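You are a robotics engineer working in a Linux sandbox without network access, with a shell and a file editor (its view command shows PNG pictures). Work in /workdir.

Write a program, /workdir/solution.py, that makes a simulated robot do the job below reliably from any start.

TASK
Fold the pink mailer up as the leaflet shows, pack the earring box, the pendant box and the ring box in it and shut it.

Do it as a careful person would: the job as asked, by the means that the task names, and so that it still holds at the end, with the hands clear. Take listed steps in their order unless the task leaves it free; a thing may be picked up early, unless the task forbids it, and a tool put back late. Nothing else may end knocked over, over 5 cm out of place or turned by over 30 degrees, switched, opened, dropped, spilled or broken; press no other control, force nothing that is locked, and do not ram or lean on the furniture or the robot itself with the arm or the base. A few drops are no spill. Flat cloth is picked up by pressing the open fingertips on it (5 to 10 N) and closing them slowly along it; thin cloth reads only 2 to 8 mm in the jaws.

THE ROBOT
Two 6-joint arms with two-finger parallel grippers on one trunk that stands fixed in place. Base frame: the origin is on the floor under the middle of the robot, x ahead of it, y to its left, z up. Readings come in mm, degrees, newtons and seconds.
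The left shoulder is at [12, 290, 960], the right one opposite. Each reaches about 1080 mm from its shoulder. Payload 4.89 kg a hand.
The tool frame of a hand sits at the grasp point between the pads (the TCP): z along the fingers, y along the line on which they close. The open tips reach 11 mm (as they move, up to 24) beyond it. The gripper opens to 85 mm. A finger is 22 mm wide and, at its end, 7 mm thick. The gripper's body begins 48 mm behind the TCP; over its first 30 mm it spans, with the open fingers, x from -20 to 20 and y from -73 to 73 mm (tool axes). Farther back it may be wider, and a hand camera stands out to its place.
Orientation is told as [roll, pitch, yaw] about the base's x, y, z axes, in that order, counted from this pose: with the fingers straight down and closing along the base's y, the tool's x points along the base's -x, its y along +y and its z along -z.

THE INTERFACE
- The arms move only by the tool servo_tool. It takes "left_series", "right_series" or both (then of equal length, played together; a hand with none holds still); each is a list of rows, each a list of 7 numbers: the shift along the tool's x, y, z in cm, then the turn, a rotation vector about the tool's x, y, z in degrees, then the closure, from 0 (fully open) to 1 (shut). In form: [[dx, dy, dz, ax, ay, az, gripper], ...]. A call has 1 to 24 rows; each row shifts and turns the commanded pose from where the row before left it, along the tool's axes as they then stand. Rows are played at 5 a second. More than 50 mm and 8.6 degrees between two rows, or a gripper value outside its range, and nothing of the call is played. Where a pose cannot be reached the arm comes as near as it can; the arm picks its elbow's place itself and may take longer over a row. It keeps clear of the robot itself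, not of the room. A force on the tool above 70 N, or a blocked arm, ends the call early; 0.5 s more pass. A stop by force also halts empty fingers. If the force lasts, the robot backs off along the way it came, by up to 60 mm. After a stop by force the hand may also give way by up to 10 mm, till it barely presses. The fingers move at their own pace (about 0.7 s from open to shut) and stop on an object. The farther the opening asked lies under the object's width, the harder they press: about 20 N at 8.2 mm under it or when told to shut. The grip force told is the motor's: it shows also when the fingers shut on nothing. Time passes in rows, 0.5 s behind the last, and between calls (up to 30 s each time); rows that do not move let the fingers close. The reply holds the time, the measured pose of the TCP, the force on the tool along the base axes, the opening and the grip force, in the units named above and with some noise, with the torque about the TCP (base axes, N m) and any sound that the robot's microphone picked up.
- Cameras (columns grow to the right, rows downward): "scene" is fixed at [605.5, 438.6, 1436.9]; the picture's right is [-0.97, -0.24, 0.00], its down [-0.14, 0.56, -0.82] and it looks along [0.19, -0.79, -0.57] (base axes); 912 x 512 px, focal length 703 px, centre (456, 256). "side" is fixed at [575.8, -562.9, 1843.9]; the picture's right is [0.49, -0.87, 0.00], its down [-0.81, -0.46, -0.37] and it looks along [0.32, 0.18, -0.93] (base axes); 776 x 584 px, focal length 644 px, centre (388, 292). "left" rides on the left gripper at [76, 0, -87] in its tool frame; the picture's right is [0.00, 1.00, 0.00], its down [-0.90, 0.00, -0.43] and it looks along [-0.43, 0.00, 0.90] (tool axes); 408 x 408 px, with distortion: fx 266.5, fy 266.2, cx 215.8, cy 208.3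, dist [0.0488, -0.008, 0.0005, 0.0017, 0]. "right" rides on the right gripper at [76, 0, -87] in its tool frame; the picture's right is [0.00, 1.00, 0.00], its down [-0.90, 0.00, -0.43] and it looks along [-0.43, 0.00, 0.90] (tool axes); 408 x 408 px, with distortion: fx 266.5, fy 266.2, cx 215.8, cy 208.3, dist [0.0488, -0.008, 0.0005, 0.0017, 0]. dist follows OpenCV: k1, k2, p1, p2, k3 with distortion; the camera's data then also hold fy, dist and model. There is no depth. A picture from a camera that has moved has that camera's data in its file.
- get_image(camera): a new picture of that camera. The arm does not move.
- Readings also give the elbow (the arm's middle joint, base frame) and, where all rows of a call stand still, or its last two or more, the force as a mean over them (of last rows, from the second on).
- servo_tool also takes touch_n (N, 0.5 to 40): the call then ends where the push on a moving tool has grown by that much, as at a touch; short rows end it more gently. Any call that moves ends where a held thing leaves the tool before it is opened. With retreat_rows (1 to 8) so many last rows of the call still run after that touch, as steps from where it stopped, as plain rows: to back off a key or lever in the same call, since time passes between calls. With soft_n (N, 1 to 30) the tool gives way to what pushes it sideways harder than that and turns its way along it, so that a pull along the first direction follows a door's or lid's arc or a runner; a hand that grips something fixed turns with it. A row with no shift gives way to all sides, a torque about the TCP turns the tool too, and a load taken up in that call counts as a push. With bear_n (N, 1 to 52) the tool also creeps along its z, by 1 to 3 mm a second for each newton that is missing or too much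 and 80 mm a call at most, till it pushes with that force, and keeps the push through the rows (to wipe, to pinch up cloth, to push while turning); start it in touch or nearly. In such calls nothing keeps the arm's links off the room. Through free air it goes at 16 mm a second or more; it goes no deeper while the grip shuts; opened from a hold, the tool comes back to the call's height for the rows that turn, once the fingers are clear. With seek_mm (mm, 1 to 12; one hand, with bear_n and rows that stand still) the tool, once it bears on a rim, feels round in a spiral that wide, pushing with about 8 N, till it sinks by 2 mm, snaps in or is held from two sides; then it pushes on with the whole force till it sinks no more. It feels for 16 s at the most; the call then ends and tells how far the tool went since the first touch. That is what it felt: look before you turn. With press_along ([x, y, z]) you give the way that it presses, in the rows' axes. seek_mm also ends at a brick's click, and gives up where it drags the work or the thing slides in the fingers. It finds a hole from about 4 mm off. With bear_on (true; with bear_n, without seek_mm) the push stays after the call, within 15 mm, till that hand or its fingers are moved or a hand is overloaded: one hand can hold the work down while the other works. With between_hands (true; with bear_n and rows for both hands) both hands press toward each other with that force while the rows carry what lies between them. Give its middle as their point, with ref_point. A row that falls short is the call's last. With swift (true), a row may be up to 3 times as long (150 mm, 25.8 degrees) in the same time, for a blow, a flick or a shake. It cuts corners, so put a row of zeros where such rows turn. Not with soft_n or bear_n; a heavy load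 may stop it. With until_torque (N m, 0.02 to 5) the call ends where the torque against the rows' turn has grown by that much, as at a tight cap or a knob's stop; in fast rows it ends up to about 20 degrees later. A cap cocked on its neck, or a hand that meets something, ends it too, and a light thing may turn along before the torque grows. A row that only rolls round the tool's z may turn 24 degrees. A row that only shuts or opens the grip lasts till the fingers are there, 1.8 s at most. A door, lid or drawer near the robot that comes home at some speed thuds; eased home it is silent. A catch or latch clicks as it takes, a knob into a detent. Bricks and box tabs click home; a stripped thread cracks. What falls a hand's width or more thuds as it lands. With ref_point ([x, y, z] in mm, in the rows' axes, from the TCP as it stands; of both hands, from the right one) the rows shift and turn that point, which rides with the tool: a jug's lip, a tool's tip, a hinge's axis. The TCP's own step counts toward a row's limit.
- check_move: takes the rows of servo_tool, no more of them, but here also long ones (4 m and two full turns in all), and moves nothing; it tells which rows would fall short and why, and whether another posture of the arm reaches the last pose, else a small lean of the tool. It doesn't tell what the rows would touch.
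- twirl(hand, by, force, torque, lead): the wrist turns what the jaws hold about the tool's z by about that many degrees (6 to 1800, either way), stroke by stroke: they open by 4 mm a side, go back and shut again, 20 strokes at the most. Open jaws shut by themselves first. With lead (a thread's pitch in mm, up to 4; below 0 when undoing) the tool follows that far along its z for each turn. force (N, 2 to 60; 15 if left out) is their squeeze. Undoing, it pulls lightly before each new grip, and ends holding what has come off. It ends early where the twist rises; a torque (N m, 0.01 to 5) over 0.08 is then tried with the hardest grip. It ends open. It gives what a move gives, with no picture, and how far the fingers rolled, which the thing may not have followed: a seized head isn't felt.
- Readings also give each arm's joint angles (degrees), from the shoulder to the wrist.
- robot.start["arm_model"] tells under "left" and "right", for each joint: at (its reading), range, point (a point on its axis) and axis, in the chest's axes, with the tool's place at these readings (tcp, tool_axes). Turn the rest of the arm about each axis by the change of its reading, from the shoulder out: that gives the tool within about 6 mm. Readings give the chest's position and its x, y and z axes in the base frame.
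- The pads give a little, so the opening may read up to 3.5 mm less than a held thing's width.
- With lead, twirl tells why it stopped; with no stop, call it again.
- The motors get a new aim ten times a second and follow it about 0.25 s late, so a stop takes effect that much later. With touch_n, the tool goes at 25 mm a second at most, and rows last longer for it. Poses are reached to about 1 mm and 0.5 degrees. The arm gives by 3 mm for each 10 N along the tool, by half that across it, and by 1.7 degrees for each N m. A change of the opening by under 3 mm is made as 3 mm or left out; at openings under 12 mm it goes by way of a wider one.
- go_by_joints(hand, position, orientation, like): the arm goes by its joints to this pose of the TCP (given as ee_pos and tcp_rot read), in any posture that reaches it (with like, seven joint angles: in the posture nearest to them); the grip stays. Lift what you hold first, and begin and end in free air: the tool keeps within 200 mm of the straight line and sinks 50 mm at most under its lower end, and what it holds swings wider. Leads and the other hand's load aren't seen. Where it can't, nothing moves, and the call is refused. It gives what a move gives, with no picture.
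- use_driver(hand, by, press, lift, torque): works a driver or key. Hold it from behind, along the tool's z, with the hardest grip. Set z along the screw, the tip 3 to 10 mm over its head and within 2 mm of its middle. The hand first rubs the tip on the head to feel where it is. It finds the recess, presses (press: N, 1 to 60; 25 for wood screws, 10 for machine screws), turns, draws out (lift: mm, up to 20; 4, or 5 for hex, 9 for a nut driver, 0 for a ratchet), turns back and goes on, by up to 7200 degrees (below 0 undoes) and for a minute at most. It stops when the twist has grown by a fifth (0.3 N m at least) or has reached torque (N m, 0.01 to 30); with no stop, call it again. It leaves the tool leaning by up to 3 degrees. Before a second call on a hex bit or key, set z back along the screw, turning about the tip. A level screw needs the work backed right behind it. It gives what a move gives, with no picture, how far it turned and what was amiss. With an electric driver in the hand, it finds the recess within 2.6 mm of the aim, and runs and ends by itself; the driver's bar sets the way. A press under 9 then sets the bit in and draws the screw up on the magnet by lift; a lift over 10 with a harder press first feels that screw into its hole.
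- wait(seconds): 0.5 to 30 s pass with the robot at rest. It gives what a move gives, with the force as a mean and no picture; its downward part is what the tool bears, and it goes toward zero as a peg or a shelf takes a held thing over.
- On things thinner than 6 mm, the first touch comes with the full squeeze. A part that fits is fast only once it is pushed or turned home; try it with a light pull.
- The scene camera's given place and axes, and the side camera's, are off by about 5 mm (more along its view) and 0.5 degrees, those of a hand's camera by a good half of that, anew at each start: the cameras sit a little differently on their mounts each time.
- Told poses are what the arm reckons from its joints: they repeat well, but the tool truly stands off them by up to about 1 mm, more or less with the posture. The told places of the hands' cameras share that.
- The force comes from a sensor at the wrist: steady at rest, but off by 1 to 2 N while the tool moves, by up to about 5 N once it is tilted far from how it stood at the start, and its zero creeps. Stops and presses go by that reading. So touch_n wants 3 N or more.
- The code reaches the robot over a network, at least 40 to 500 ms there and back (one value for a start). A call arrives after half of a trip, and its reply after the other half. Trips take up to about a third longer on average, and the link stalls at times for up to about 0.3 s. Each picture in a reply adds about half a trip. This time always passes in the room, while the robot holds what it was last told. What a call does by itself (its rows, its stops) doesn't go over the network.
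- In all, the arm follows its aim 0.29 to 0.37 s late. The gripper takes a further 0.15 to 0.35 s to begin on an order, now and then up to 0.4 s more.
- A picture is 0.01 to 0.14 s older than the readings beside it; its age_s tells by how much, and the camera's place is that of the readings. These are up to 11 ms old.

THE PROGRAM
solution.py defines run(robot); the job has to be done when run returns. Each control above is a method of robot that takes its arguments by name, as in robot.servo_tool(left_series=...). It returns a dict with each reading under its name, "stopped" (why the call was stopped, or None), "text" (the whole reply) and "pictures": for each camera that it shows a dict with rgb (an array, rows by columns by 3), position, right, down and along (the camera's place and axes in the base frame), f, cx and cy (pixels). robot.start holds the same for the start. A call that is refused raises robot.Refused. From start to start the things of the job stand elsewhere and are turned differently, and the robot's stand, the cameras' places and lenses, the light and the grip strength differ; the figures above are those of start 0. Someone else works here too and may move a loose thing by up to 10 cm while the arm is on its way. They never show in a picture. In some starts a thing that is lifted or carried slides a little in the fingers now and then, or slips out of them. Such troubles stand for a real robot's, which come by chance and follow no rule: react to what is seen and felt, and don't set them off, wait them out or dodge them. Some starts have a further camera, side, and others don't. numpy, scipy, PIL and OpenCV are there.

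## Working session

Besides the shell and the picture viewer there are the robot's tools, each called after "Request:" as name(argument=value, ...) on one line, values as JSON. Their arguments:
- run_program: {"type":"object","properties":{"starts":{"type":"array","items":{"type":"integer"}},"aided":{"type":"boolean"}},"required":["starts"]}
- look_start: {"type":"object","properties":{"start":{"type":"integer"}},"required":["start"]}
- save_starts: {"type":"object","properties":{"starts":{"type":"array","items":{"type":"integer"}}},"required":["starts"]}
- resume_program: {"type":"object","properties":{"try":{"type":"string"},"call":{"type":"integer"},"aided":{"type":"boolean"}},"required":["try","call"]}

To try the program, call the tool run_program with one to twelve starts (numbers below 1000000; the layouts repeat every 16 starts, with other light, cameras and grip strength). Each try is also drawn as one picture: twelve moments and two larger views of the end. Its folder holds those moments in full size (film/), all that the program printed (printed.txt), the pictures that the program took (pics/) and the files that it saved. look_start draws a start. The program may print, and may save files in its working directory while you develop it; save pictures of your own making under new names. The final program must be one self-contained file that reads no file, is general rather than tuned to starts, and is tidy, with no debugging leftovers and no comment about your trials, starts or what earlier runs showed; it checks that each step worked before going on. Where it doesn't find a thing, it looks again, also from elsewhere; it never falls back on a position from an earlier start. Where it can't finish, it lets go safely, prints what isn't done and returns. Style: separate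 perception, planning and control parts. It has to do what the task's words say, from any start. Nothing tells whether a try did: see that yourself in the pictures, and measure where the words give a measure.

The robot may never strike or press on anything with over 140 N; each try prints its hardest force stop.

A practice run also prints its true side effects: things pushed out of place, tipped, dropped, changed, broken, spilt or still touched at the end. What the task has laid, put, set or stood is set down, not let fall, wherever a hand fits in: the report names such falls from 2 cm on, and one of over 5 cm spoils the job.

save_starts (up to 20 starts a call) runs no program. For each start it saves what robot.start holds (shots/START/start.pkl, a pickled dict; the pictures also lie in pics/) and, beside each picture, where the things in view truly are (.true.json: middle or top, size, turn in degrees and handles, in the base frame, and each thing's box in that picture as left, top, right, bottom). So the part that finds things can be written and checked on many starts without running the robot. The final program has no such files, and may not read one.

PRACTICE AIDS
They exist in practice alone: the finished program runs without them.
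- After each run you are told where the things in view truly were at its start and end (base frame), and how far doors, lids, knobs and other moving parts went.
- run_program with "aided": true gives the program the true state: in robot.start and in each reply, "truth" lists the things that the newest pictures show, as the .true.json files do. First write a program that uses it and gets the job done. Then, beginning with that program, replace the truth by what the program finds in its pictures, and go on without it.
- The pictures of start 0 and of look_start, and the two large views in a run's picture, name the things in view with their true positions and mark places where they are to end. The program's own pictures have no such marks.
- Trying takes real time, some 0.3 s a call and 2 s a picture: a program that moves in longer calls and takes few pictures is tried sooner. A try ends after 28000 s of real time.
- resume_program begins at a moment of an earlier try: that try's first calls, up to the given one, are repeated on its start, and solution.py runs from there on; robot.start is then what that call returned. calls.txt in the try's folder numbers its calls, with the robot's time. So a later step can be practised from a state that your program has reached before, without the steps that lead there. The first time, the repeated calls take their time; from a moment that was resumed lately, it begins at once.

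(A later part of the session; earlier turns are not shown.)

```bash
cd /workdir; cat parts/5_job.py
```

```text
# =============================================================================
# The job
# =============================================================================

TRIES = 4
LIKELY_TABLE_HEIGHT = 750.0
LOW, HIGH = 130.0, 250.0  # travelling heights over the table, without and with the lid up


class Job:
    """The steps of the job, each one checked before the next."""

    def __init__(self, robot):
        self.link = Link(robot)
        self.left, self.right = Hand(self.link, "left"), Hand(self.link, "right")
        self.left.other, self.right.other = self.right, self.left
        self.eyes = Eyes()
        self.table = Table(LIKELY_TABLE_HEIGHT, None)
        self.card = None
        self.boxes, self.spots = {}, {}
        self.clear = LOW

    def steps(self):
        return (("finding the things", self.survey),
                ("clearing the boxes away", self.park_boxes),
                ("creasing the right side", lambda: self.crease(*CREASING[0])),
                ("creasing the tuck flap", lambda: self.crease(*CREASING[1])),
                ("creasing the left side", lambda: self.crease(*CREASING[2])),
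                ("raising the back wall", lambda: self.raise_wall(1)),
                ("raising the front wall", lambda: self.raise_wall(-1)),
                ("rolling the left wall over", lambda: self.roll_side(-1)),
                ("rolling the right wall over", lambda: self.roll_side(1)),
                ("folding the right wing", lambda: self.fold_wing(1)),
                ("folding the left wing", lambda: self.fold_wing(-1)),
                ("packing the boxes", self.pack_boxes),
                ("shutting the lid", self.shut_lid))

    # ---- getting about and looking

    def travel(self, hand, pose):
        hand.travel(pose, self.table.z + self.clear)

    def park_left(self):
        self.left.travel(left_rest(self.table), self.table.z + LOW)

    def stand_aside(self):
        """Puts the right hand where it leaves room for the left and sees the mailer."""
        self.travel(self.right, side_views(self.card)[0])

    def shoot(self, pose=None):
        if pose is not None:
            self.travel(self.right, pose)
        spheres = np.vstack([hand_spheres(self.right.pose()), self.left.spheres()])
        return self.eyes.shot(self.link.picture("right"), spheres)

    def shots(self, views):
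        """Shots from those of the views that the arm reaches, taken as they are asked for."""
        return (self.shoot(pose) for pose in views if self.right.arm.track([pose]) is not None)

    def look_at_card(self, expected=None, doubtful=(), aside=False):
        """Finds the mailer afresh, and the angles of its doubtful hinges, from more sides if need be."""
        expected = expected or self.card
        first = front_view if expected.angle("back wall") > 80 else top_view
        views = ([] if aside else [first(expected)]) + side_views(expected)
        wanted = 2 if expected.angle("back wall") > 20 and not aside else 1
        shots = []
        for shot in self.shots(views):
            shots.append(shot)
            card = len(shots) >= wanted and self.eyes.fit_card(shots[-wanted:], expected, doubtful)
            if card:
                self.card = card
                return
        raise Trouble("the mailer is not to be seen")

    def look_at_box(self, name):
        """Finds a box afresh, near its last place or anywhere on the table; gives the close shot of it."""
        for _ in range(TRIES):
            last = self.boxes.get(name)
            near = [view(last.o, distance, 0, 12) for distance in (180, 300)] if last else []
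            for shot in self.shots(near + table_views(self.table.z)):
                box = self.eyes.find_box([shot], name, self.table.z)
                if box:
                    self.boxes[name] = box
                    if last and box.near(last, 25, 180):
                        return shot
                    break
        raise Trouble(f"the {name} is not to be seen")

    def find_blank(self):
        shots = []
        for shot in self.shots(table_views(self.table.z)):
            shots.append(shot)
            self.card = len(shots) % 3 == 0 and self.eyes.find_blank(shots[-3:], self.table.z)
            if self.card:
                return shots
        raise Trouble("the mailer is not to be seen")

    def feel_table(self):
        pose = tip_against(self.card.frame(0, 20, THICKNESS), -UP, leaning(0, 0))
        self.travel(self.right, shifted(pose, UP * 50))
        found = self.right.feel_down(pose, above=25, below=25)
        if found is None:
            raise Trouble("the table is not to be felt")
        self.right.lift_off(UP * 30)
        return self.card.frame.o[2] + found

    def survey(self):
        """Finds the table, the blank and the boxes, and calibrates the camera on the blank."""
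        self.park_left()
        for _ in range(TRIES):
            overview = self.find_blank()
            z = self.feel_table()
            shots = list(self.shots(calibration_views(self.card)))
            self.card = self.eyes.calibrate(shots, self.card.moved(Frame(*self.card.frame.o[:2], z, self.card.frame.yaw)))
            if self.card:
                break
        else:
            raise Trouble("the camera could not be calibrated on the mailer")
        for shot in overview:
            shot.mount(self.eyes.mount)
        self.table = Table(z, front_edge(overview, z))
        found = {name: self.eyes.find_box(overview, name, z) for name in BOXES}
        self.boxes = {name: box for name, box in found.items() if box}

    # ---- the small boxes

    def take_box(self, name, grip):
        """Takes the box if it still stands where the grip was planned for; tells whether it is held."""
        hand, planned = self.right, self.boxes[name]
        self.travel(hand, shifted(grip, UP * 55))
        box = self.eyes.find_box([self.shoot()], name, planned.o[2])
        if not box or not like_yaws(box, BOXES[name], planned.yaw).near(planned, 3, 4):
            self.boxes[name] = box or planned
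            return False
        if not hand.go(grip, touch_n=8) and -5 < hand.grip(0) - (grip.w - GRIP_SPARE) < 2:
            return True
        self.let_go(grip.w)
        return False

    def let_go(self, w):
        self.right.grip(w)
        self.right.lift_off(UP * 55)

    def park_box(self, name):
        """Puts a box on its spot, unless it stands there."""
        hand, spot = self.right, self.spots[name]
        for _ in range(2 * TRIES):
            shot = self.look_at_box(name)
            if self.clear == HIGH and within_walls(self.card.frame, self.boxes[name].o):
                raise Trouble(f"the {name} lies askew in the mailer")
            if like_yaws(self.boxes[name], BOXES[name], spot.yaw).near(spot, 15, 15):
                return
            moves = parking_moves(self.boxes[name], BOXES[name], spot, clutter_map(shot, self.boxes, name))
            grip, drop = next((move for move in moves if hand.arm.track(
                [shifted(pose, UP * height) for pose in move for height in (LOW, 55, 0)]) is not None), (None, None))
            if grip is None:
                raise Trouble(f"the {name} is out of reach")
            if not self.take_box(name, grip):
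                continue
            try:
                hand.follow([shifted(grip, UP * 30, 0), shifted(drop, UP * 30, 0), shifted(drop, UP * 6, 0)],
                            step=25, holding=True)
                hand.go(shifted(drop, -UP * 4, 0), touch_n=3, holding=True)
                self.boxes[name] = spot
            except Slipped:
                self.boxes[name] = Frame(*hand.aim.p[:2], self.table.z, 0)
            self.let_go(grip.w)
        raise Trouble(f"the {name} could not be put aside")

    def park_boxes(self):
        for name in BOXES.keys() - self.boxes.keys():
            self.look_at_box(name)
        spots = parking_spots(self.table, self.card)
        if len(spots) < len(BOXES):
            raise Trouble("there is no room for the boxes")
        self.spots = dict(zip(sorted(BOXES, key=lambda name: self.boxes[name].o[1]), spots))
        for name in self.spots:
            self.park_box(name)

    # ---- moving and holding the blank

    def slide(self, goal):
        """Drags the flat blank toward the goal with the open fingertips."""
        hand = self.right
        way, reached = slide_way(blank_route(self.card.frame, goal, self.table, most_turn=95), self.table)
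        way = hand.best_roll(way)
        self.travel(hand, shifted(way[0], UP * 25))
        found = hand.feel_down(way[0])
        if found is not None and abs(found) < 6:
            hand.follow([shifted(pose, UP * (found - 6)) for pose in way], step=8, turn_step=4)
        hand.lift_off(UP * 40)
        return reached

    def carry(self, goal):
        """Takes the blank toward the goal by an upright ear; gives the frame that it came to."""
        hand, route = self.right, blank_route(self.card.frame, goal, self.table)
        way = hand.best_roll(carry_way(self.card, route))
        self.travel(hand, shifted(way[0], UP * 50, 40))
        if not hand.go(way[0]._replace(w=40), touch_n=8) and hand.grip(0) > 1:
            with suppress(Slipped):
                hand.follow(way, step=15, turn_step=5, holding=True)
        reached = route[np.argmin([np.linalg.norm(pose.p - hand.aim.p) for pose in way])]
        hand.grip(34)
        hand.lift_off(UP * 60)
        return reached

    def bring_to(self, station):
        goal = station_frame(self.table, station)
        for _ in range(3 * TRIES):
            if self.card.frame.near(goal, 6, 3):
                return
            mover = self.carry if self.card.angle("right back ear") > 70 else self.slide
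            self.look_at_card(self.card.moved(mover(goal)))
        raise Trouble("the mailer could not be brought into place")

    def pin(self, station, pin, above=40):
        """Brings the blank to the station and pins it to the table with the left hand."""
        for _ in range(TRIES):
            self.bring_to(station)
            pose = pin_pose(self.card, pin)
            self.stand_aside()
            self.left.travel(shifted(pose, UP * above), self.table.z + LOW)
            found = self.left.feel_down(pose)
            if found is not None and abs(found) < 6:
                self.left.bear_down(30)
                self.look_at_card(aside=True)
                if self.card.frame.near(station_frame(self.table, station), 9, 5):
                    return
            self.unpin()
            self.look_at_card()
        raise Trouble("the mailer could not be pinned down")

    def unpin(self):
        self.stand_aside()
        self.left.lift_off(UP * 50 - 60 * self.left.aim.R[:, 2])
        self.park_left()

    # ---- folding

    def crease(self, stations, pin, creases):
        """Over-folds the creases of one edge of the blank, which overhangs the table for that."""
        station = best_station(self.table, stations, pin, creases, self.left.arm, self.right.arm)
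        self.look_at_card()
        for _ in range(TRIES):
            self.pin(station, pin)
            for crease in creases:
                approach, push, retreat = crease_way(self.card, crease)
                self.right.travel(approach[0], 0)
                self.right.follow(approach[1:])
                self.right.follow(push, step=12)
                self.right.follow(retreat, step=15)
                self.card = self.card.folded({crease.name: crease.rest})
            self.unpin()
            self.look_at_card(doubtful=[crease.name for crease in creases])
            self.card = self.card.folded({crease.name: min(self.card.angle(crease.name), crease.rest + 1)
                                          for crease in creases})
            creases = [crease for crease in creases if self.card.angle(crease.name) < crease.least]
            if not creases:
                return
        raise Trouble(f"the {creases[0].name} does not stay folded")

    def raise_wall(self, s):
        """Swings the back (s = 1) or front wall up by its right ear, past upright, so that it stays half up."""
        hand, wall, (pin, _, _, rest) = self.right, f"{ENDS[s]} wall", WALL_RAISING[s]
        for _ in range(TRIES):
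            self.pin(ASSEMBLY, pin, above=90)
            way = hand.best_roll(wall_way(self.card, s))
            self.travel(hand, shifted(way[0], UP * 50, 22))
            self.clear = HIGH
            if not hand.go(way[0]._replace(w=22), touch_n=8) and hand.grip(0) > 1:
                with suppress(Slipped):
                    hand.follow(way[1:], holding=True)
            hand.grip(22)
            hand.lift_off(UP * 30 - 40 * hand.aim.R[:, 2])
            self.unpin()
            self.look_at_card(self.card.folded({wall: rest}), doubtful=[wall])
            if self.card.angle(wall) > rest - 9:
                return
        raise Trouble(f"the {wall} does not stay up")

    def hand_at(self, k):
        return self.right if k > 0 else self.left

    def clamp_ears(self):
        """The right hand stands the front and back wall up by their ears and holds them so; tells if it does."""
        hand, walls, way = self.right, ("back wall", "front wall"), clamp_way(self.card)
        self.travel(hand, shifted(way[0], UP * 30))
        found = hand.feel_down(way[0], above=6, force=3)
        if found is None or found > 6:
            return False
        hand.follow(way[1:] + way[-1:])
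        height = way[-1].p[2] + 2
        for _ in range(TRIES):
            hand.keep_height(height)
            card = self.eyes.fit_card([self.shoot()], self.card.folded(dict.fromkeys(walls, 87)), walls)
            if card is None or not card.frame.near(self.card.frame, 6, 3):
                return False
            low, high = sorted(card.angle(wall) for wall in walls)
            if low > 84 and high < 91:
                self.card = self.card.moved(card.frame)
                return True
            if low < 70:
                return False
            height += np.clip((low + high) / 2 - 87.5, -5, 5) / 1.6
        return False

    @contextmanager
    def ears_clamped(self):
        yield self.clamp_ears()
        hand, frame = self.right, self.card.frame
        self.park_left()
        hand.lift_off(frame.vector(6, 0, 6))
        hand.follow([shifted(hand.aim, frame.vector(*way)) for way in ((0, 0, 20), (20, -25, 40), (20, -25, 100))])

    @contextmanager
    def wall_held(self, k):
        """The hand on that side pinches a rolled side wall; tells if it has it."""
        hand, frame = self.hand_at(k), self.card.frame
        pose = side_pose(frame, k, -10, 25, 0, 26, y=-8)
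        if k < 0:
            self.stand_aside()
        self.travel(hand, shifted(pose, frame.vector(0, -12, 40)))
        held = not hand.go(pose, touch_n=8) and abs(hand.grip(0) - WALL_READS) < 1.5
        if held:
            hand.shift(-2 * UP)
        yield held
        self.stand_aside() if k < 0 else self.park_left()
        hand.follow([hand.aim._replace(w=26)] * 3)
        hand.lift_off(frame.vector(0, -20, 60))
        hand.shift(frame.vector(70 * k, -20, 40))
        if k < 0:
            self.park_left()

    def roll_over(self, k):
        """Rolls a side wall over the ears, and presses its tab into the floor; tells whether that clicked."""
        hand, frame = self.hand_at(k), self.card.frame
        way = roll_way(frame, k)
        self.travel(hand, shifted(way[0], frame.vector(40 * k, 0, 110)))
        hand.follow([shifted(way[0], frame.vector(40 * k, 0)), way[0]])
        self.link.sounds.clear()
        hand.follow(way[1:], step=12, turn_step=5)
        hand.follow([side_pose(frame, k, -1.5, 13, 0, 14)] * 3)
        hand.follow([side_pose(frame, k, -1.5, 14.5, 0, 9.7)._replace(w=0)] * 4)
        hand.shift(-5 * UP)
        hand.follow([side_pose(frame, k, -3, 14, 0, 20)] * 2 + [side_pose(frame, k, -8, 60, 0, 26)])
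        top = wall_top_pose(frame, k)
        hand.follow([shifted(top, 8.5 * UP)] * 4)
        if hand.opening() < 1.5:
            hand.follow([shifted(top, -9.5 * UP)] * 2, step=3)
        else:
            hand.grip(26)
        hand.lift_off(UP * 20)
        hand.shift(frame.vector(40 * k, -30, 60))
        return "click" in " ".join(self.link.sounds)

    def roll_side(self, k):
        """Rolls a side wall till it is heard and seen to be locked."""
        side = SIDES[k]
        locks = {name: angle for name, angle in LOCKED.items() if side in name or name in ("back wall", "front wall")}
        for _ in range(TRIES):
            with self.ears_clamped() if k < 0 else self.wall_held(-1) as held:
                clicked = held and self.roll_over(k)
            if clicked:
                self.look_at_card(self.card.folded(locks), doubtful=[f"{side} outer wall"])
            else:
                self.look_at_card(doubtful=[name for name in locks if "ear" not in name])
            if clicked and self.card.angle(f"{side} outer wall") > 80:
                if k > 0:
                    self.card = self.card.folded(LOCKED)
                return
        raise Trouble(f"the {side} wall does not lock")

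    def fold_wing(self, k):
        """Over-folds a wing till it rests square: then it passes between its wall and the boxes."""
        hand, wing = self.hand_at(k), f"{SIDES[k]} wing"
        for _ in range(TRIES):
            overfold = 183 if self.card.angle(wing) > 80 else 191
            with self.wall_held(-k) as held:
                if held:
                    approach, push, retreat = wing_way(self.card.frame, k, overfold)
                    self.travel(hand, approach[0])
                    hand.follow(approach[1:])
                    hand.follow(push, step=10)
                    hand.follow(retreat, step=10)
                    self.card = self.card.folded({wing: 90})
            self.look_at_card(doubtful=[wing])
            if self.card.angle(wing) > 87.5:
                return
        raise Trouble(f"the {wing} does not stay folded")

    # ---- packing and shutting

    def look_inside(self):
        """The boxes that stand in the mailer, each with its frame told in the mailer's."""
        shot = self.shoot(inside_view(self.card))
        card = self.eyes.fit_card([shot], self.card)
        if card is None or not card.frame.near(self.card.frame, 10, 5):
            self.look_at_card()
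            shot = self.shoot(inside_view(self.card))
        else:
            self.card = card
        frame = self.card.frame
        found = {name: self.eyes.find_box([shot], name, self.table.z + THICKNESS, frame) for name in BOXES}
        return {name: Frame(*frame.local(box.o), box.yaw - frame.yaw) for name, box in found.items() if box}

    def put_in(self, packing, x):
        """Takes a box from its spot and sets it down in the mailer."""
        hand, name, size = self.right, packing.name, BOXES[packing.name]
        box = like_yaws(self.boxes[name], size, self.card.frame.yaw)
        grip = box_grip(box, size, PACKING_LEAN, packing.grip_height)
        if not self.take_box(name, grip):
            return
        drop = 0.0 if packing.slot else LAST_DROP
        way, goal = packing_way(self.card.frame, packing, x, drop)
        way.insert(0, shifted(grip, UP * 32, 0))
        with suppress(Slipped):
            hand.follow(way + way[-1:], step=20, holding=True)
            hand.go(shifted(goal, -UP * (0 if drop else 2)), touch_n=3, holding=True)
            if hand.aim.p[2] - goal.p[2] > 6:
                hand.follow(way[::-1] + [shifted(grip, UP * 6, 0)], step=20, holding=True)
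                hand.go(shifted(grip, -UP * 4, 0), touch_n=3, holding=True)
        hand.follow([hand.aim._replace(w=size[0] + 6)] * 4)
        hand.lift_off(self.card.frame.vector(0, -10, 55))
        hand.shift(self.card.frame.vector(0, -40, 40))

    def nudge(self, name, x, y, goal):
        """Pushes a box that stands at (x, y) in the mailer along its X to the goal."""
        hand, frame, size, k = self.right, self.card.frame, BOXES[name], np.sign(goal)
        start = shifted(nudge_pose(frame, size, x, y, k), -4 * k * frame.ex)
        hand.travel(shifted(start, frame.vector(0, -20, 60)), 0)
        hand.go(shifted(start, UP * 12))
        if not hand.go(start, touch_n=3):
            hand.follow([nudge_pose(frame, size, goal, y, k)] * 2, step=3)
        hand.follow([shifted(hand.aim, frame.vector(*way)) for way in ((-3 * k, 0, 0), (-3 * k, -10, 50), (0, -50, 90))])

    def close_up_row(self, x, y):
        """Draws the outer boxes against the middle one at (x, y), out of the wings' way."""
        hand, frame = self.right, self.card.frame
        start = closing_up_pose(frame, x, y, 62)
        hand.travel(shifted(start, frame.vector(0, -20, 60)), 0)
        hand.go(shifted(start, UP * 12))
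        found = hand.feel_down(start, below=4)
        if found is not None and abs(found) < 3:
            for w in (62, 58, 54, 50):
                hand.follow([shifted(closing_up_pose(frame, x, y, w), UP * (found - 1.8))] * 2)
        hand.lift_off(frame.vector(0, -10, 50))
        hand.shift(frame.vector(0, -40, 40))

    def pack_boxes(self):
        """Looks inside, and does the next thing that the row of boxes lacks, till it is whole."""
        goals, closings = {}, 0
        for _ in range(5 * TRIES):
            inside = self.look_inside()
            missing = [packing for packing in PACKING if packing.name not in inside]
            if not missing:
                if wing_clearance(self.card, inside) > (2.5 if closings < 3 else 0.0):
                    return
                self.close_up_row(*inside[PACKING[-1].name].o[:2])
                closings += 1
                continue
            astray = [packing for packing in PACKING if packing.slot and packing.name in inside
                      and np.sign(packing.slot) * (packing.slot - inside[packing.name].o[0]) > 2]
            if astray:
                name, slot = astray[0].name, astray[0].slot
                x, y, _ = inside[name].o
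                again = name in goals and abs(slot - x) < 5
                goals[name] = goals[name] + (slot - x) / 2 if again else slot + np.sign(slot)
                self.nudge(name, x, y, goals[name])
                continue
            for packing in missing[::-1]:
                self.park_box(packing.name)
            x = missing[0].entry
            if x is None:
                x = np.mean([box.o[0] - np.sign(box.o[0]) * BOXES[name][0] / 2 for name, box in inside.items()])
            self.put_in(missing[0], x)
        raise Trouble("the boxes could not be set in a row")

    @contextmanager
    def steadied(self):
        """The left hand keeps the mailer from skidding, which would shake the boxes apart; tells if it does."""
        pose = steadying_pose(self.card.frame)
        self.stand_aside()
        self.left.travel(shifted(pose, self.card.frame.vector(-20, 0, 40)), self.table.z + LOW)
        found = self.left.feel_down(pose)
        held = found is not None and abs(found) < 6
        if held:
            self.left.bear_down(20)
        yield held
        self.unpin()

    def tuck_lid(self):
        """Brings the lid down with its flap inside; tells whether it went all the way."""
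        hand = self.right
        tuck, press = lid_way(self.card.frame, self.card.angle("lid"))
        with self.steadied() as held:
            if not held:
                return False
            self.travel(hand, shifted(tuck[0], -25 * tuck[0].R[:, 2]))
            hand.go(shifted(tuck[0], -4 * tuck[0].R[:, 2]))
            for pose in tuck[1:]:
                hand.follow([pose] * 2, step=8, turn_step=4)
            hand.follow(press + press[-1:], step=8, turn_step=4, touch_n=7)
            home = hand.pose().p[2] < press[-2].p[2] + 3
            hand.lift_off(UP * 80)
        return home

    def press_lid(self):
        """Presses on a lid whose flap is in, harder if a wing has caught; tells whether it went all the way."""
        hand, pose = self.right, lid_top_pose(self.card.frame)
        self.travel(hand, shifted(pose, UP * 60))
        if hand.go(shifted(pose, -UP * 5), touch_n=8) and hand.pose().p[2] > pose.p[2] + 3:
            hand.go(shifted(pose, -UP * 3), touch_n=20)
        home = abs(hand.pose().p[2] - pose.p[2]) < 3.5
        hand.lift_off(UP * 80)
        return home

    def shut_lid(self):
        """Works on the lid till it is felt to go home and seen to stay there."""
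        self.look_at_card(doubtful=["lid"])
        for _ in range(2 * TRIES):
            home = self.tuck_lid() if self.card.angle("lid") < 64 else self.press_lid()
            self.look_at_card(self.card.folded({"lid": 90, "flap": 88}), doubtful=["lid"])
            if home and self.card.angle("lid") > 87:
                return
        raise Trouble("the lid does not stay shut")

    # ---- when a step goes wrong

    def back_off(self):
        """Sets down what a hand holds, lets go, and lifts both hands clear."""
        for hand in (self.right, self.left):
            with suppress(Trouble):
                hand.kept_height = None
                hand.resync()
                if hand.aim.w < hand.opening() - 1:
                    if hand.opening() > 30:
                        hand.shift(UP * (self.table.z - hand.aim.p[2]), touch_n=3)
                    hand.grip(hand.opening() + GRIP_SPARE)
                if hand.aim.p[2] < self.table.z + self.clear:
                    hand.lift_off(-40 * hand.aim.R[:, 2])
                    hand.shift(UP * max(0.0, self.table.z + self.clear - hand.aim.p[2]))
        with suppress(Trouble):
            self.park_left()

    def attempt(self, step):
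        """Does a step, from a fresh look if it fails once; gives what stood in its way, or None."""
        failure = None
        for _ in range(2):
            try:
                if failure and self.card:
                    self.look_at_card()
                return step()
            except Trouble as trouble:
                failure = trouble
                self.back_off()
        return failure


def run(robot):
    job = Job(robot)
    steps = job.steps()
    for index, (_, step) in enumerate(steps):
        failure = job.attempt(step)
        if failure:
            print(f"Stopped, as {failure}. Not done: {'; '.join(name for name, _ in steps[index:])}.")
            return
    print("The mailer is folded, packed and shut.")
```

```bash
cd /workdir; cat parts/dev.py; cat build.py; cat lg.sh; cat ed.py
```

```text
# ---------------------------------------------------------------- development only
import pickle, os, sys, traceback, time
np.set_printoptions(suppress=True, precision=1, linewidth=160)
CALLS = [0]; TRUTH = {}; REC = []
import builtins
LOG = open('log.txt', 'w')
def print(*a): builtins.print(*a, file=LOG, flush=True)
def short(n): return ''.join(w[0] for w in n.split()) if ' ' in n else n
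def things(r):
    t = r.get('truth', []); return t['things'] if isinstance(t, dict) else t
def true_card(T, prev=None):
    m = T['pink mailer']; A = dict(prev.angles) if prev else {}
    fr = Frame(m['centre'][0], m['centre'][1], 740, m['yaw'])
    for k, x in T.items():
        if 'now' in x and k.startswith('pink mailer '):
            A[k[12:].replace('lid wing', 'wing').replace('tuck ', '')] = x['now']
    for k, x in T.items():
        if k.endswith(' ear') and k.startswith('pink mailer'):
            w = k.split()[3] + ' wall'; sg = 1 if 'back' in k else -1; a = np.array(x['axis']) * (1 if 'left' in k else -1) * sg
            if 'pink mailer ' + w not in T: A[w] = math.degrees(math.atan2(a[2], sg * a @ fr.ey))
    return Card(fr, A)
def describe(T, est=None, doubtful=()):
    if 'pink mailer' not in T: return ''
    c = true_card(T); m = T['pink mailer']
    s = f"{c.frame.o[:2]} {m['yaw']} t{m['tilt']} "
    if est: s += f"err {c.frame.local(est.frame.o)[:2]} {wrap(est.frame.yaw - c.frame.yaw):.1f} "
    s += ' '.join(f'{short(k)}={v:.0f}' + (f'({est.angle(k):.0f})' if est and (k in doubtful or abs(est.angle(k) - v) > 4) else '') for k, v in sorted(c.angles.items())
                  if k in doubtful or (est and abs(est.angle(k) - v) > 4) or (not QUIET and abs(v) > 1.5))
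    for n in BOXES:
        if est and n in T and np.abs(c.frame.local(T[n]['centre'])[:2]).max() < 100: s += f" | {n[:4]} {c.frame.local(T[n]['centre'])[:2].round()} {wrap(T[n]['yaw'] - m['yaw'], 90):.0f}{' t%d' % T[n]['tilt'] if T[n]['tilt'] else ''}"
    return s
class Counting:
    def __init__(s, r): s.r = r; s.start = r.start; s.Refused = r.Refused
    def servo_tool(s, **k):
        CALLS[0] += 1; r = s.r.servo_tool(**k); h = 'left' if 'left_series' in k else 'right'; f = np.array(r[h + '_contact_force'])
        if VERBOSE or (r['stopped'] and 'as much' not in str(r['stopped'])) or r.get('heard') or np.linalg.norm(f) > 45:
            print(' ', CALLS[0], h[0], np.array(r[h + '_ee_pos']), 'F', f, 'o', r[h + '_opening'], re.sub(r'stopped in |\(\w+ hand\): the ', '', str(r['stopped'] or ''))[:30], r.get('heard') or '')
        return r
    def get_image(s, **k):
        CALLS[0] += 1; r = s.r.get_image(**k); TRUTH.clear(); TRUTH.update({x['name']: x for x in things(r)}); return r
def dump_card(c): return c and (c.frame.o, c.frame.yaw, dict(c.angles))
class DevEyes(Eyes):
    def shot(s, pic, spheres):
        x = Eyes.shot(s, pic, spheres); x.rec = dict(pic=pic, spheres=spheres, mount=s.mount, truth=dict(TRUTH), call=CALLS[0], line=[f.name for f in traceback.extract_stack()[-7:-1]]); REC.append(x.rec); return x
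    def calibrate(s, shots, card):
        c = Eyes.calibrate(s, shots, card); print(CALLS[0], 'calib z %.1f' % card.frame.o[2], s.mount[:3], np.round(s.mount[3:], 2).tolist(), describe(TRUTH, c)); return c
    def fit_card(s, shots, guess, doubtful=()):
        c = Eyes.fit_card(s, shots, guess, doubtful); shots[-1].rec.update(guess=dump_card(guess), doubtful=doubtful, n=len(shots), card=dump_card(c))
        print(CALLS[0], 'card %.2f' % s.share, describe(TRUTH, c, doubtful) if TRUTH else c and (c.frame.o[:2], round(c.frame.yaw, 1), {k: round(c.angle(k)) for k in doubtful}))
        if AIDED and 'pink mailer' in TRUTH:
            t = true_card(TRUTH, guess); return Card(t.frame, {**guess.angles, **{k: t.angle(k) for k in doubtful}})
        return c
    def find_box(s, shots, name, z, *a):
        b = Eyes.find_box(s, shots, name, z, *a); shots[-1].rec.update(box=name); x = next((h.rec['truth'][name] for h in shots[::-1] if name in h.rec['truth']), None)
        e = b and x and (b.o[:2] - x['centre'][:2], round(wrap(b.yaw - x['yaw'], 90), 1))
        if (b or x and JOB[0].card is None) and (VERBOSE or not b or s.score < 0.6 or (e and (np.linalg.norm(e[0]) > 2.5 or abs(e[1]) > 2))): print(CALLS[0], name[:4], '%.2f' % s.score, b and b.o[:2], e, x and x['tilt'])
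        return b
def logging(cls, name):
    f = getattr(cls, name)
    def g(s, *a, **k):
        r = f(s, *a, **k); print(CALLS[0], name, r); return r
    setattr(cls, name, g)
for n in ('tuck_lid', 'press_lid'): logging(Job, n)
_wc = wing_clearance
def wing_clearance(*a):
    r = _wc(*a); print('clearance %.1f' % r); return r
def peek(s):
    s.link.picture(PEEK); m = TRUTH.get('pink mailer'); c = m and true_card(TRUTH)
    print(CALLS[0], 'pk', m and (*m['centre'], m['yaw'], m['tilt']), m and ' '.join(f'{short(k)}={c.angles[k]:.0f}' for k in PEEKAT if k in c.angles),
          *[f"{n[:2]}{TRUTH[n]['centre']}{TRUTH[n]['yaw']:.0f}" for n in BOXES if n in TRUTH and 'boxes' in PEEKAT],
          *[f'| {h.side[0]} {s.card.frame.local(h.pose().p)} F{h.force() - h.tare} o{h.opening()}' for h in (s.left, s.right) if np.linalg.norm(h.pose().p - s.card.frame.o) < 220])
    if CALLS[0] > STOP: raise KeyboardInterrupt
Job.peek = peek
def run(robot):
    robot = Counting(robot); first = 0
    if RESUME:
        st = pickle.load(open(RESUME, 'rb')); robot.start = {**st['start'], **robot.start}
    job = Job(robot); job.eyes = DevEyes(); JOB.append(job)
    if RESUME:
        first, CALLS[0] = FIRST or st['i'], st['calls']; job.table = Table(*st['table']); job.clear = st['clear']
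        job.card = st['card'] and Card(Frame(*st['card'][0], st['card'][1]), st['card'][2]); job.boxes = {n: Frame(*o, y) for n, (o, y) in st['boxes'].items()}
        job.eyes.__dict__.update(st['eyes']); job.spots = {n: Frame(*o, y) for n, (o, y) in st.get('spots', st['boxes']).items()}
        for h, a in zip((job.left, job.right), st['aims']): h.aim = Pose(*a)
    try:
        for i, (name, step) in enumerate(job.steps()):
            if i < first: continue
            pickle.dump(dict(i=i, calls=CALLS[0], table=tuple(job.table), clear=job.clear, card=dump_card(job.card), eyes=job.eyes.__dict__,
                             boxes={n: (b.o, b.yaw) for n, b in job.boxes.items()}, spots={n: (b.o, b.yaw) for n, b in job.spots.items()}, aims=[tuple(h.aim) for h in (job.left, job.right)], start={k: v for k, v in robot.start.items() if k not in ('pictures', 'truth')}), open(f'state{i}.pkl', 'wb'))
            if i > LAST: break
            print('==', i, name, 'call', CALLS[0], job.table.edge if i == 1 else '')
            def logged():
                try: step()
                except Trouble as e:
                    print(CALLS[0], 'TROUBLE', e, [f.name for f in traceback.extract_tb(e.__traceback__)][1:]); builtins.print(CALLS[0], 'TROUBLE', e); raise
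            if job.attempt(logged): builtins.print('GAVE UP'); break
    except KeyboardInterrupt:
        pass
    except Exception:
        print(CALLS[0], traceback.format_exc()[-900:]); builtins.print('CRASH')
    pickle.dump(REC, open('rec.pkl', 'wb'))
_follow = Hand.follow
def follow(s, poses, *a, **k):
    r = _follow(s, poses, *a, **k); e = s.pose().p - s.aim.p; l = s.force() - s.tare
    if np.linalg.norm(e) > 13 + 0.35 * np.linalg.norm(l) and 'bear_n' not in k: print(CALLS[0], 'OFF', s.side, s.aim.p, e, l, s.joints())
    return r
Hand.follow = follow
def peek_after(cls, name):
    f = getattr(cls, name)
    def g(s, *a, **k):
        r = f(s, *a, **k); JOB[0].peek(); return r
    setattr(cls, name, g)
JOB = []
for c, n in PEEKS: peek_after(globals()[c], n)
import sys,glob
# build.py final | build.py KEY=VALUE ...
src=''.join(open(f).read() for f in sorted(glob.glob('/workdir/parts/[0-9]_*.py')))
if sys.argv[1:]!=['final']:
    cfg=dict(AIDED=False,VERBOSE=False,RESUME=None,LAST=99,PEEK='side',PEEKS=(),PEEKAT=('lid','flap'),QUIET=True,FIRST=0,STOP=9999)
    for a in sys.argv[1:]:
        k,v=a.split('=',1)
        if k=='RESUME':
            r,i=v.split(':'); cfg[k]=glob.glob(f'/workdir/runs/{r}*/state{i}.pkl')[0]
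            import pickle; print(cfg[k].split('/')[3],'call',pickle.load(open(cfg[k],'rb'))['calls'])
        else: cfg[k]=eval(v)
    src+='\n'+''.join(f'{k} = {v!r}\n' for k,v in cfg.items())+open('/workdir/parts/dev.py').read()
compile(src,'s','exec'); open('/workdir/solution.py','w').write(src); print(len(src.split('\n')),'lines')
#!/bin/bash
# lg.sh run [from-pattern]
sed -n "/${2:-.}/,\$p" runs/$1*/log.txt | sed 's/ t0 err \[[^]]*\] [-0-9.]*//; s/\.0\([], ]\)/\1/g; s/\([0-9]\)\.\([] ]\)/\1\2/g; s/  */ /g; s/\[ /[/g; s/, 75[0-9]\]/]/g; s/, 741//; s/ liw=[0-9(]*)//; s/ lwt=[0-9(]*)//' | cut -c1-${3:-170}
def sub(f,a,b):
    f='/workdir/parts/'+f; s=open(f).read(); assert s.count(a)==1,(f,a,s.count(a)); open(f,'w').write(s.replace(a,b))
def between(f,a,b,new):
    f='/workdir/parts/'+f; s=open(f).read(); assert s.count(a)==1,(f,a,s.count(a)); i=s.index(a); j=s.index(b,i+1) if b else len(s); open(f,'w').write(s[:i]+new+s[j:])
B,P,C,L,J,D='1_base.py','2_perception.py','3_control.py','4_planning.py','5_job.py','dev.py'
```

```bash
cd /workdir; python3 build.py; ls runs | tail -5
```

```text
1966 lines
077_start42
077_start45
077_start47
078_start37
079_start42
```

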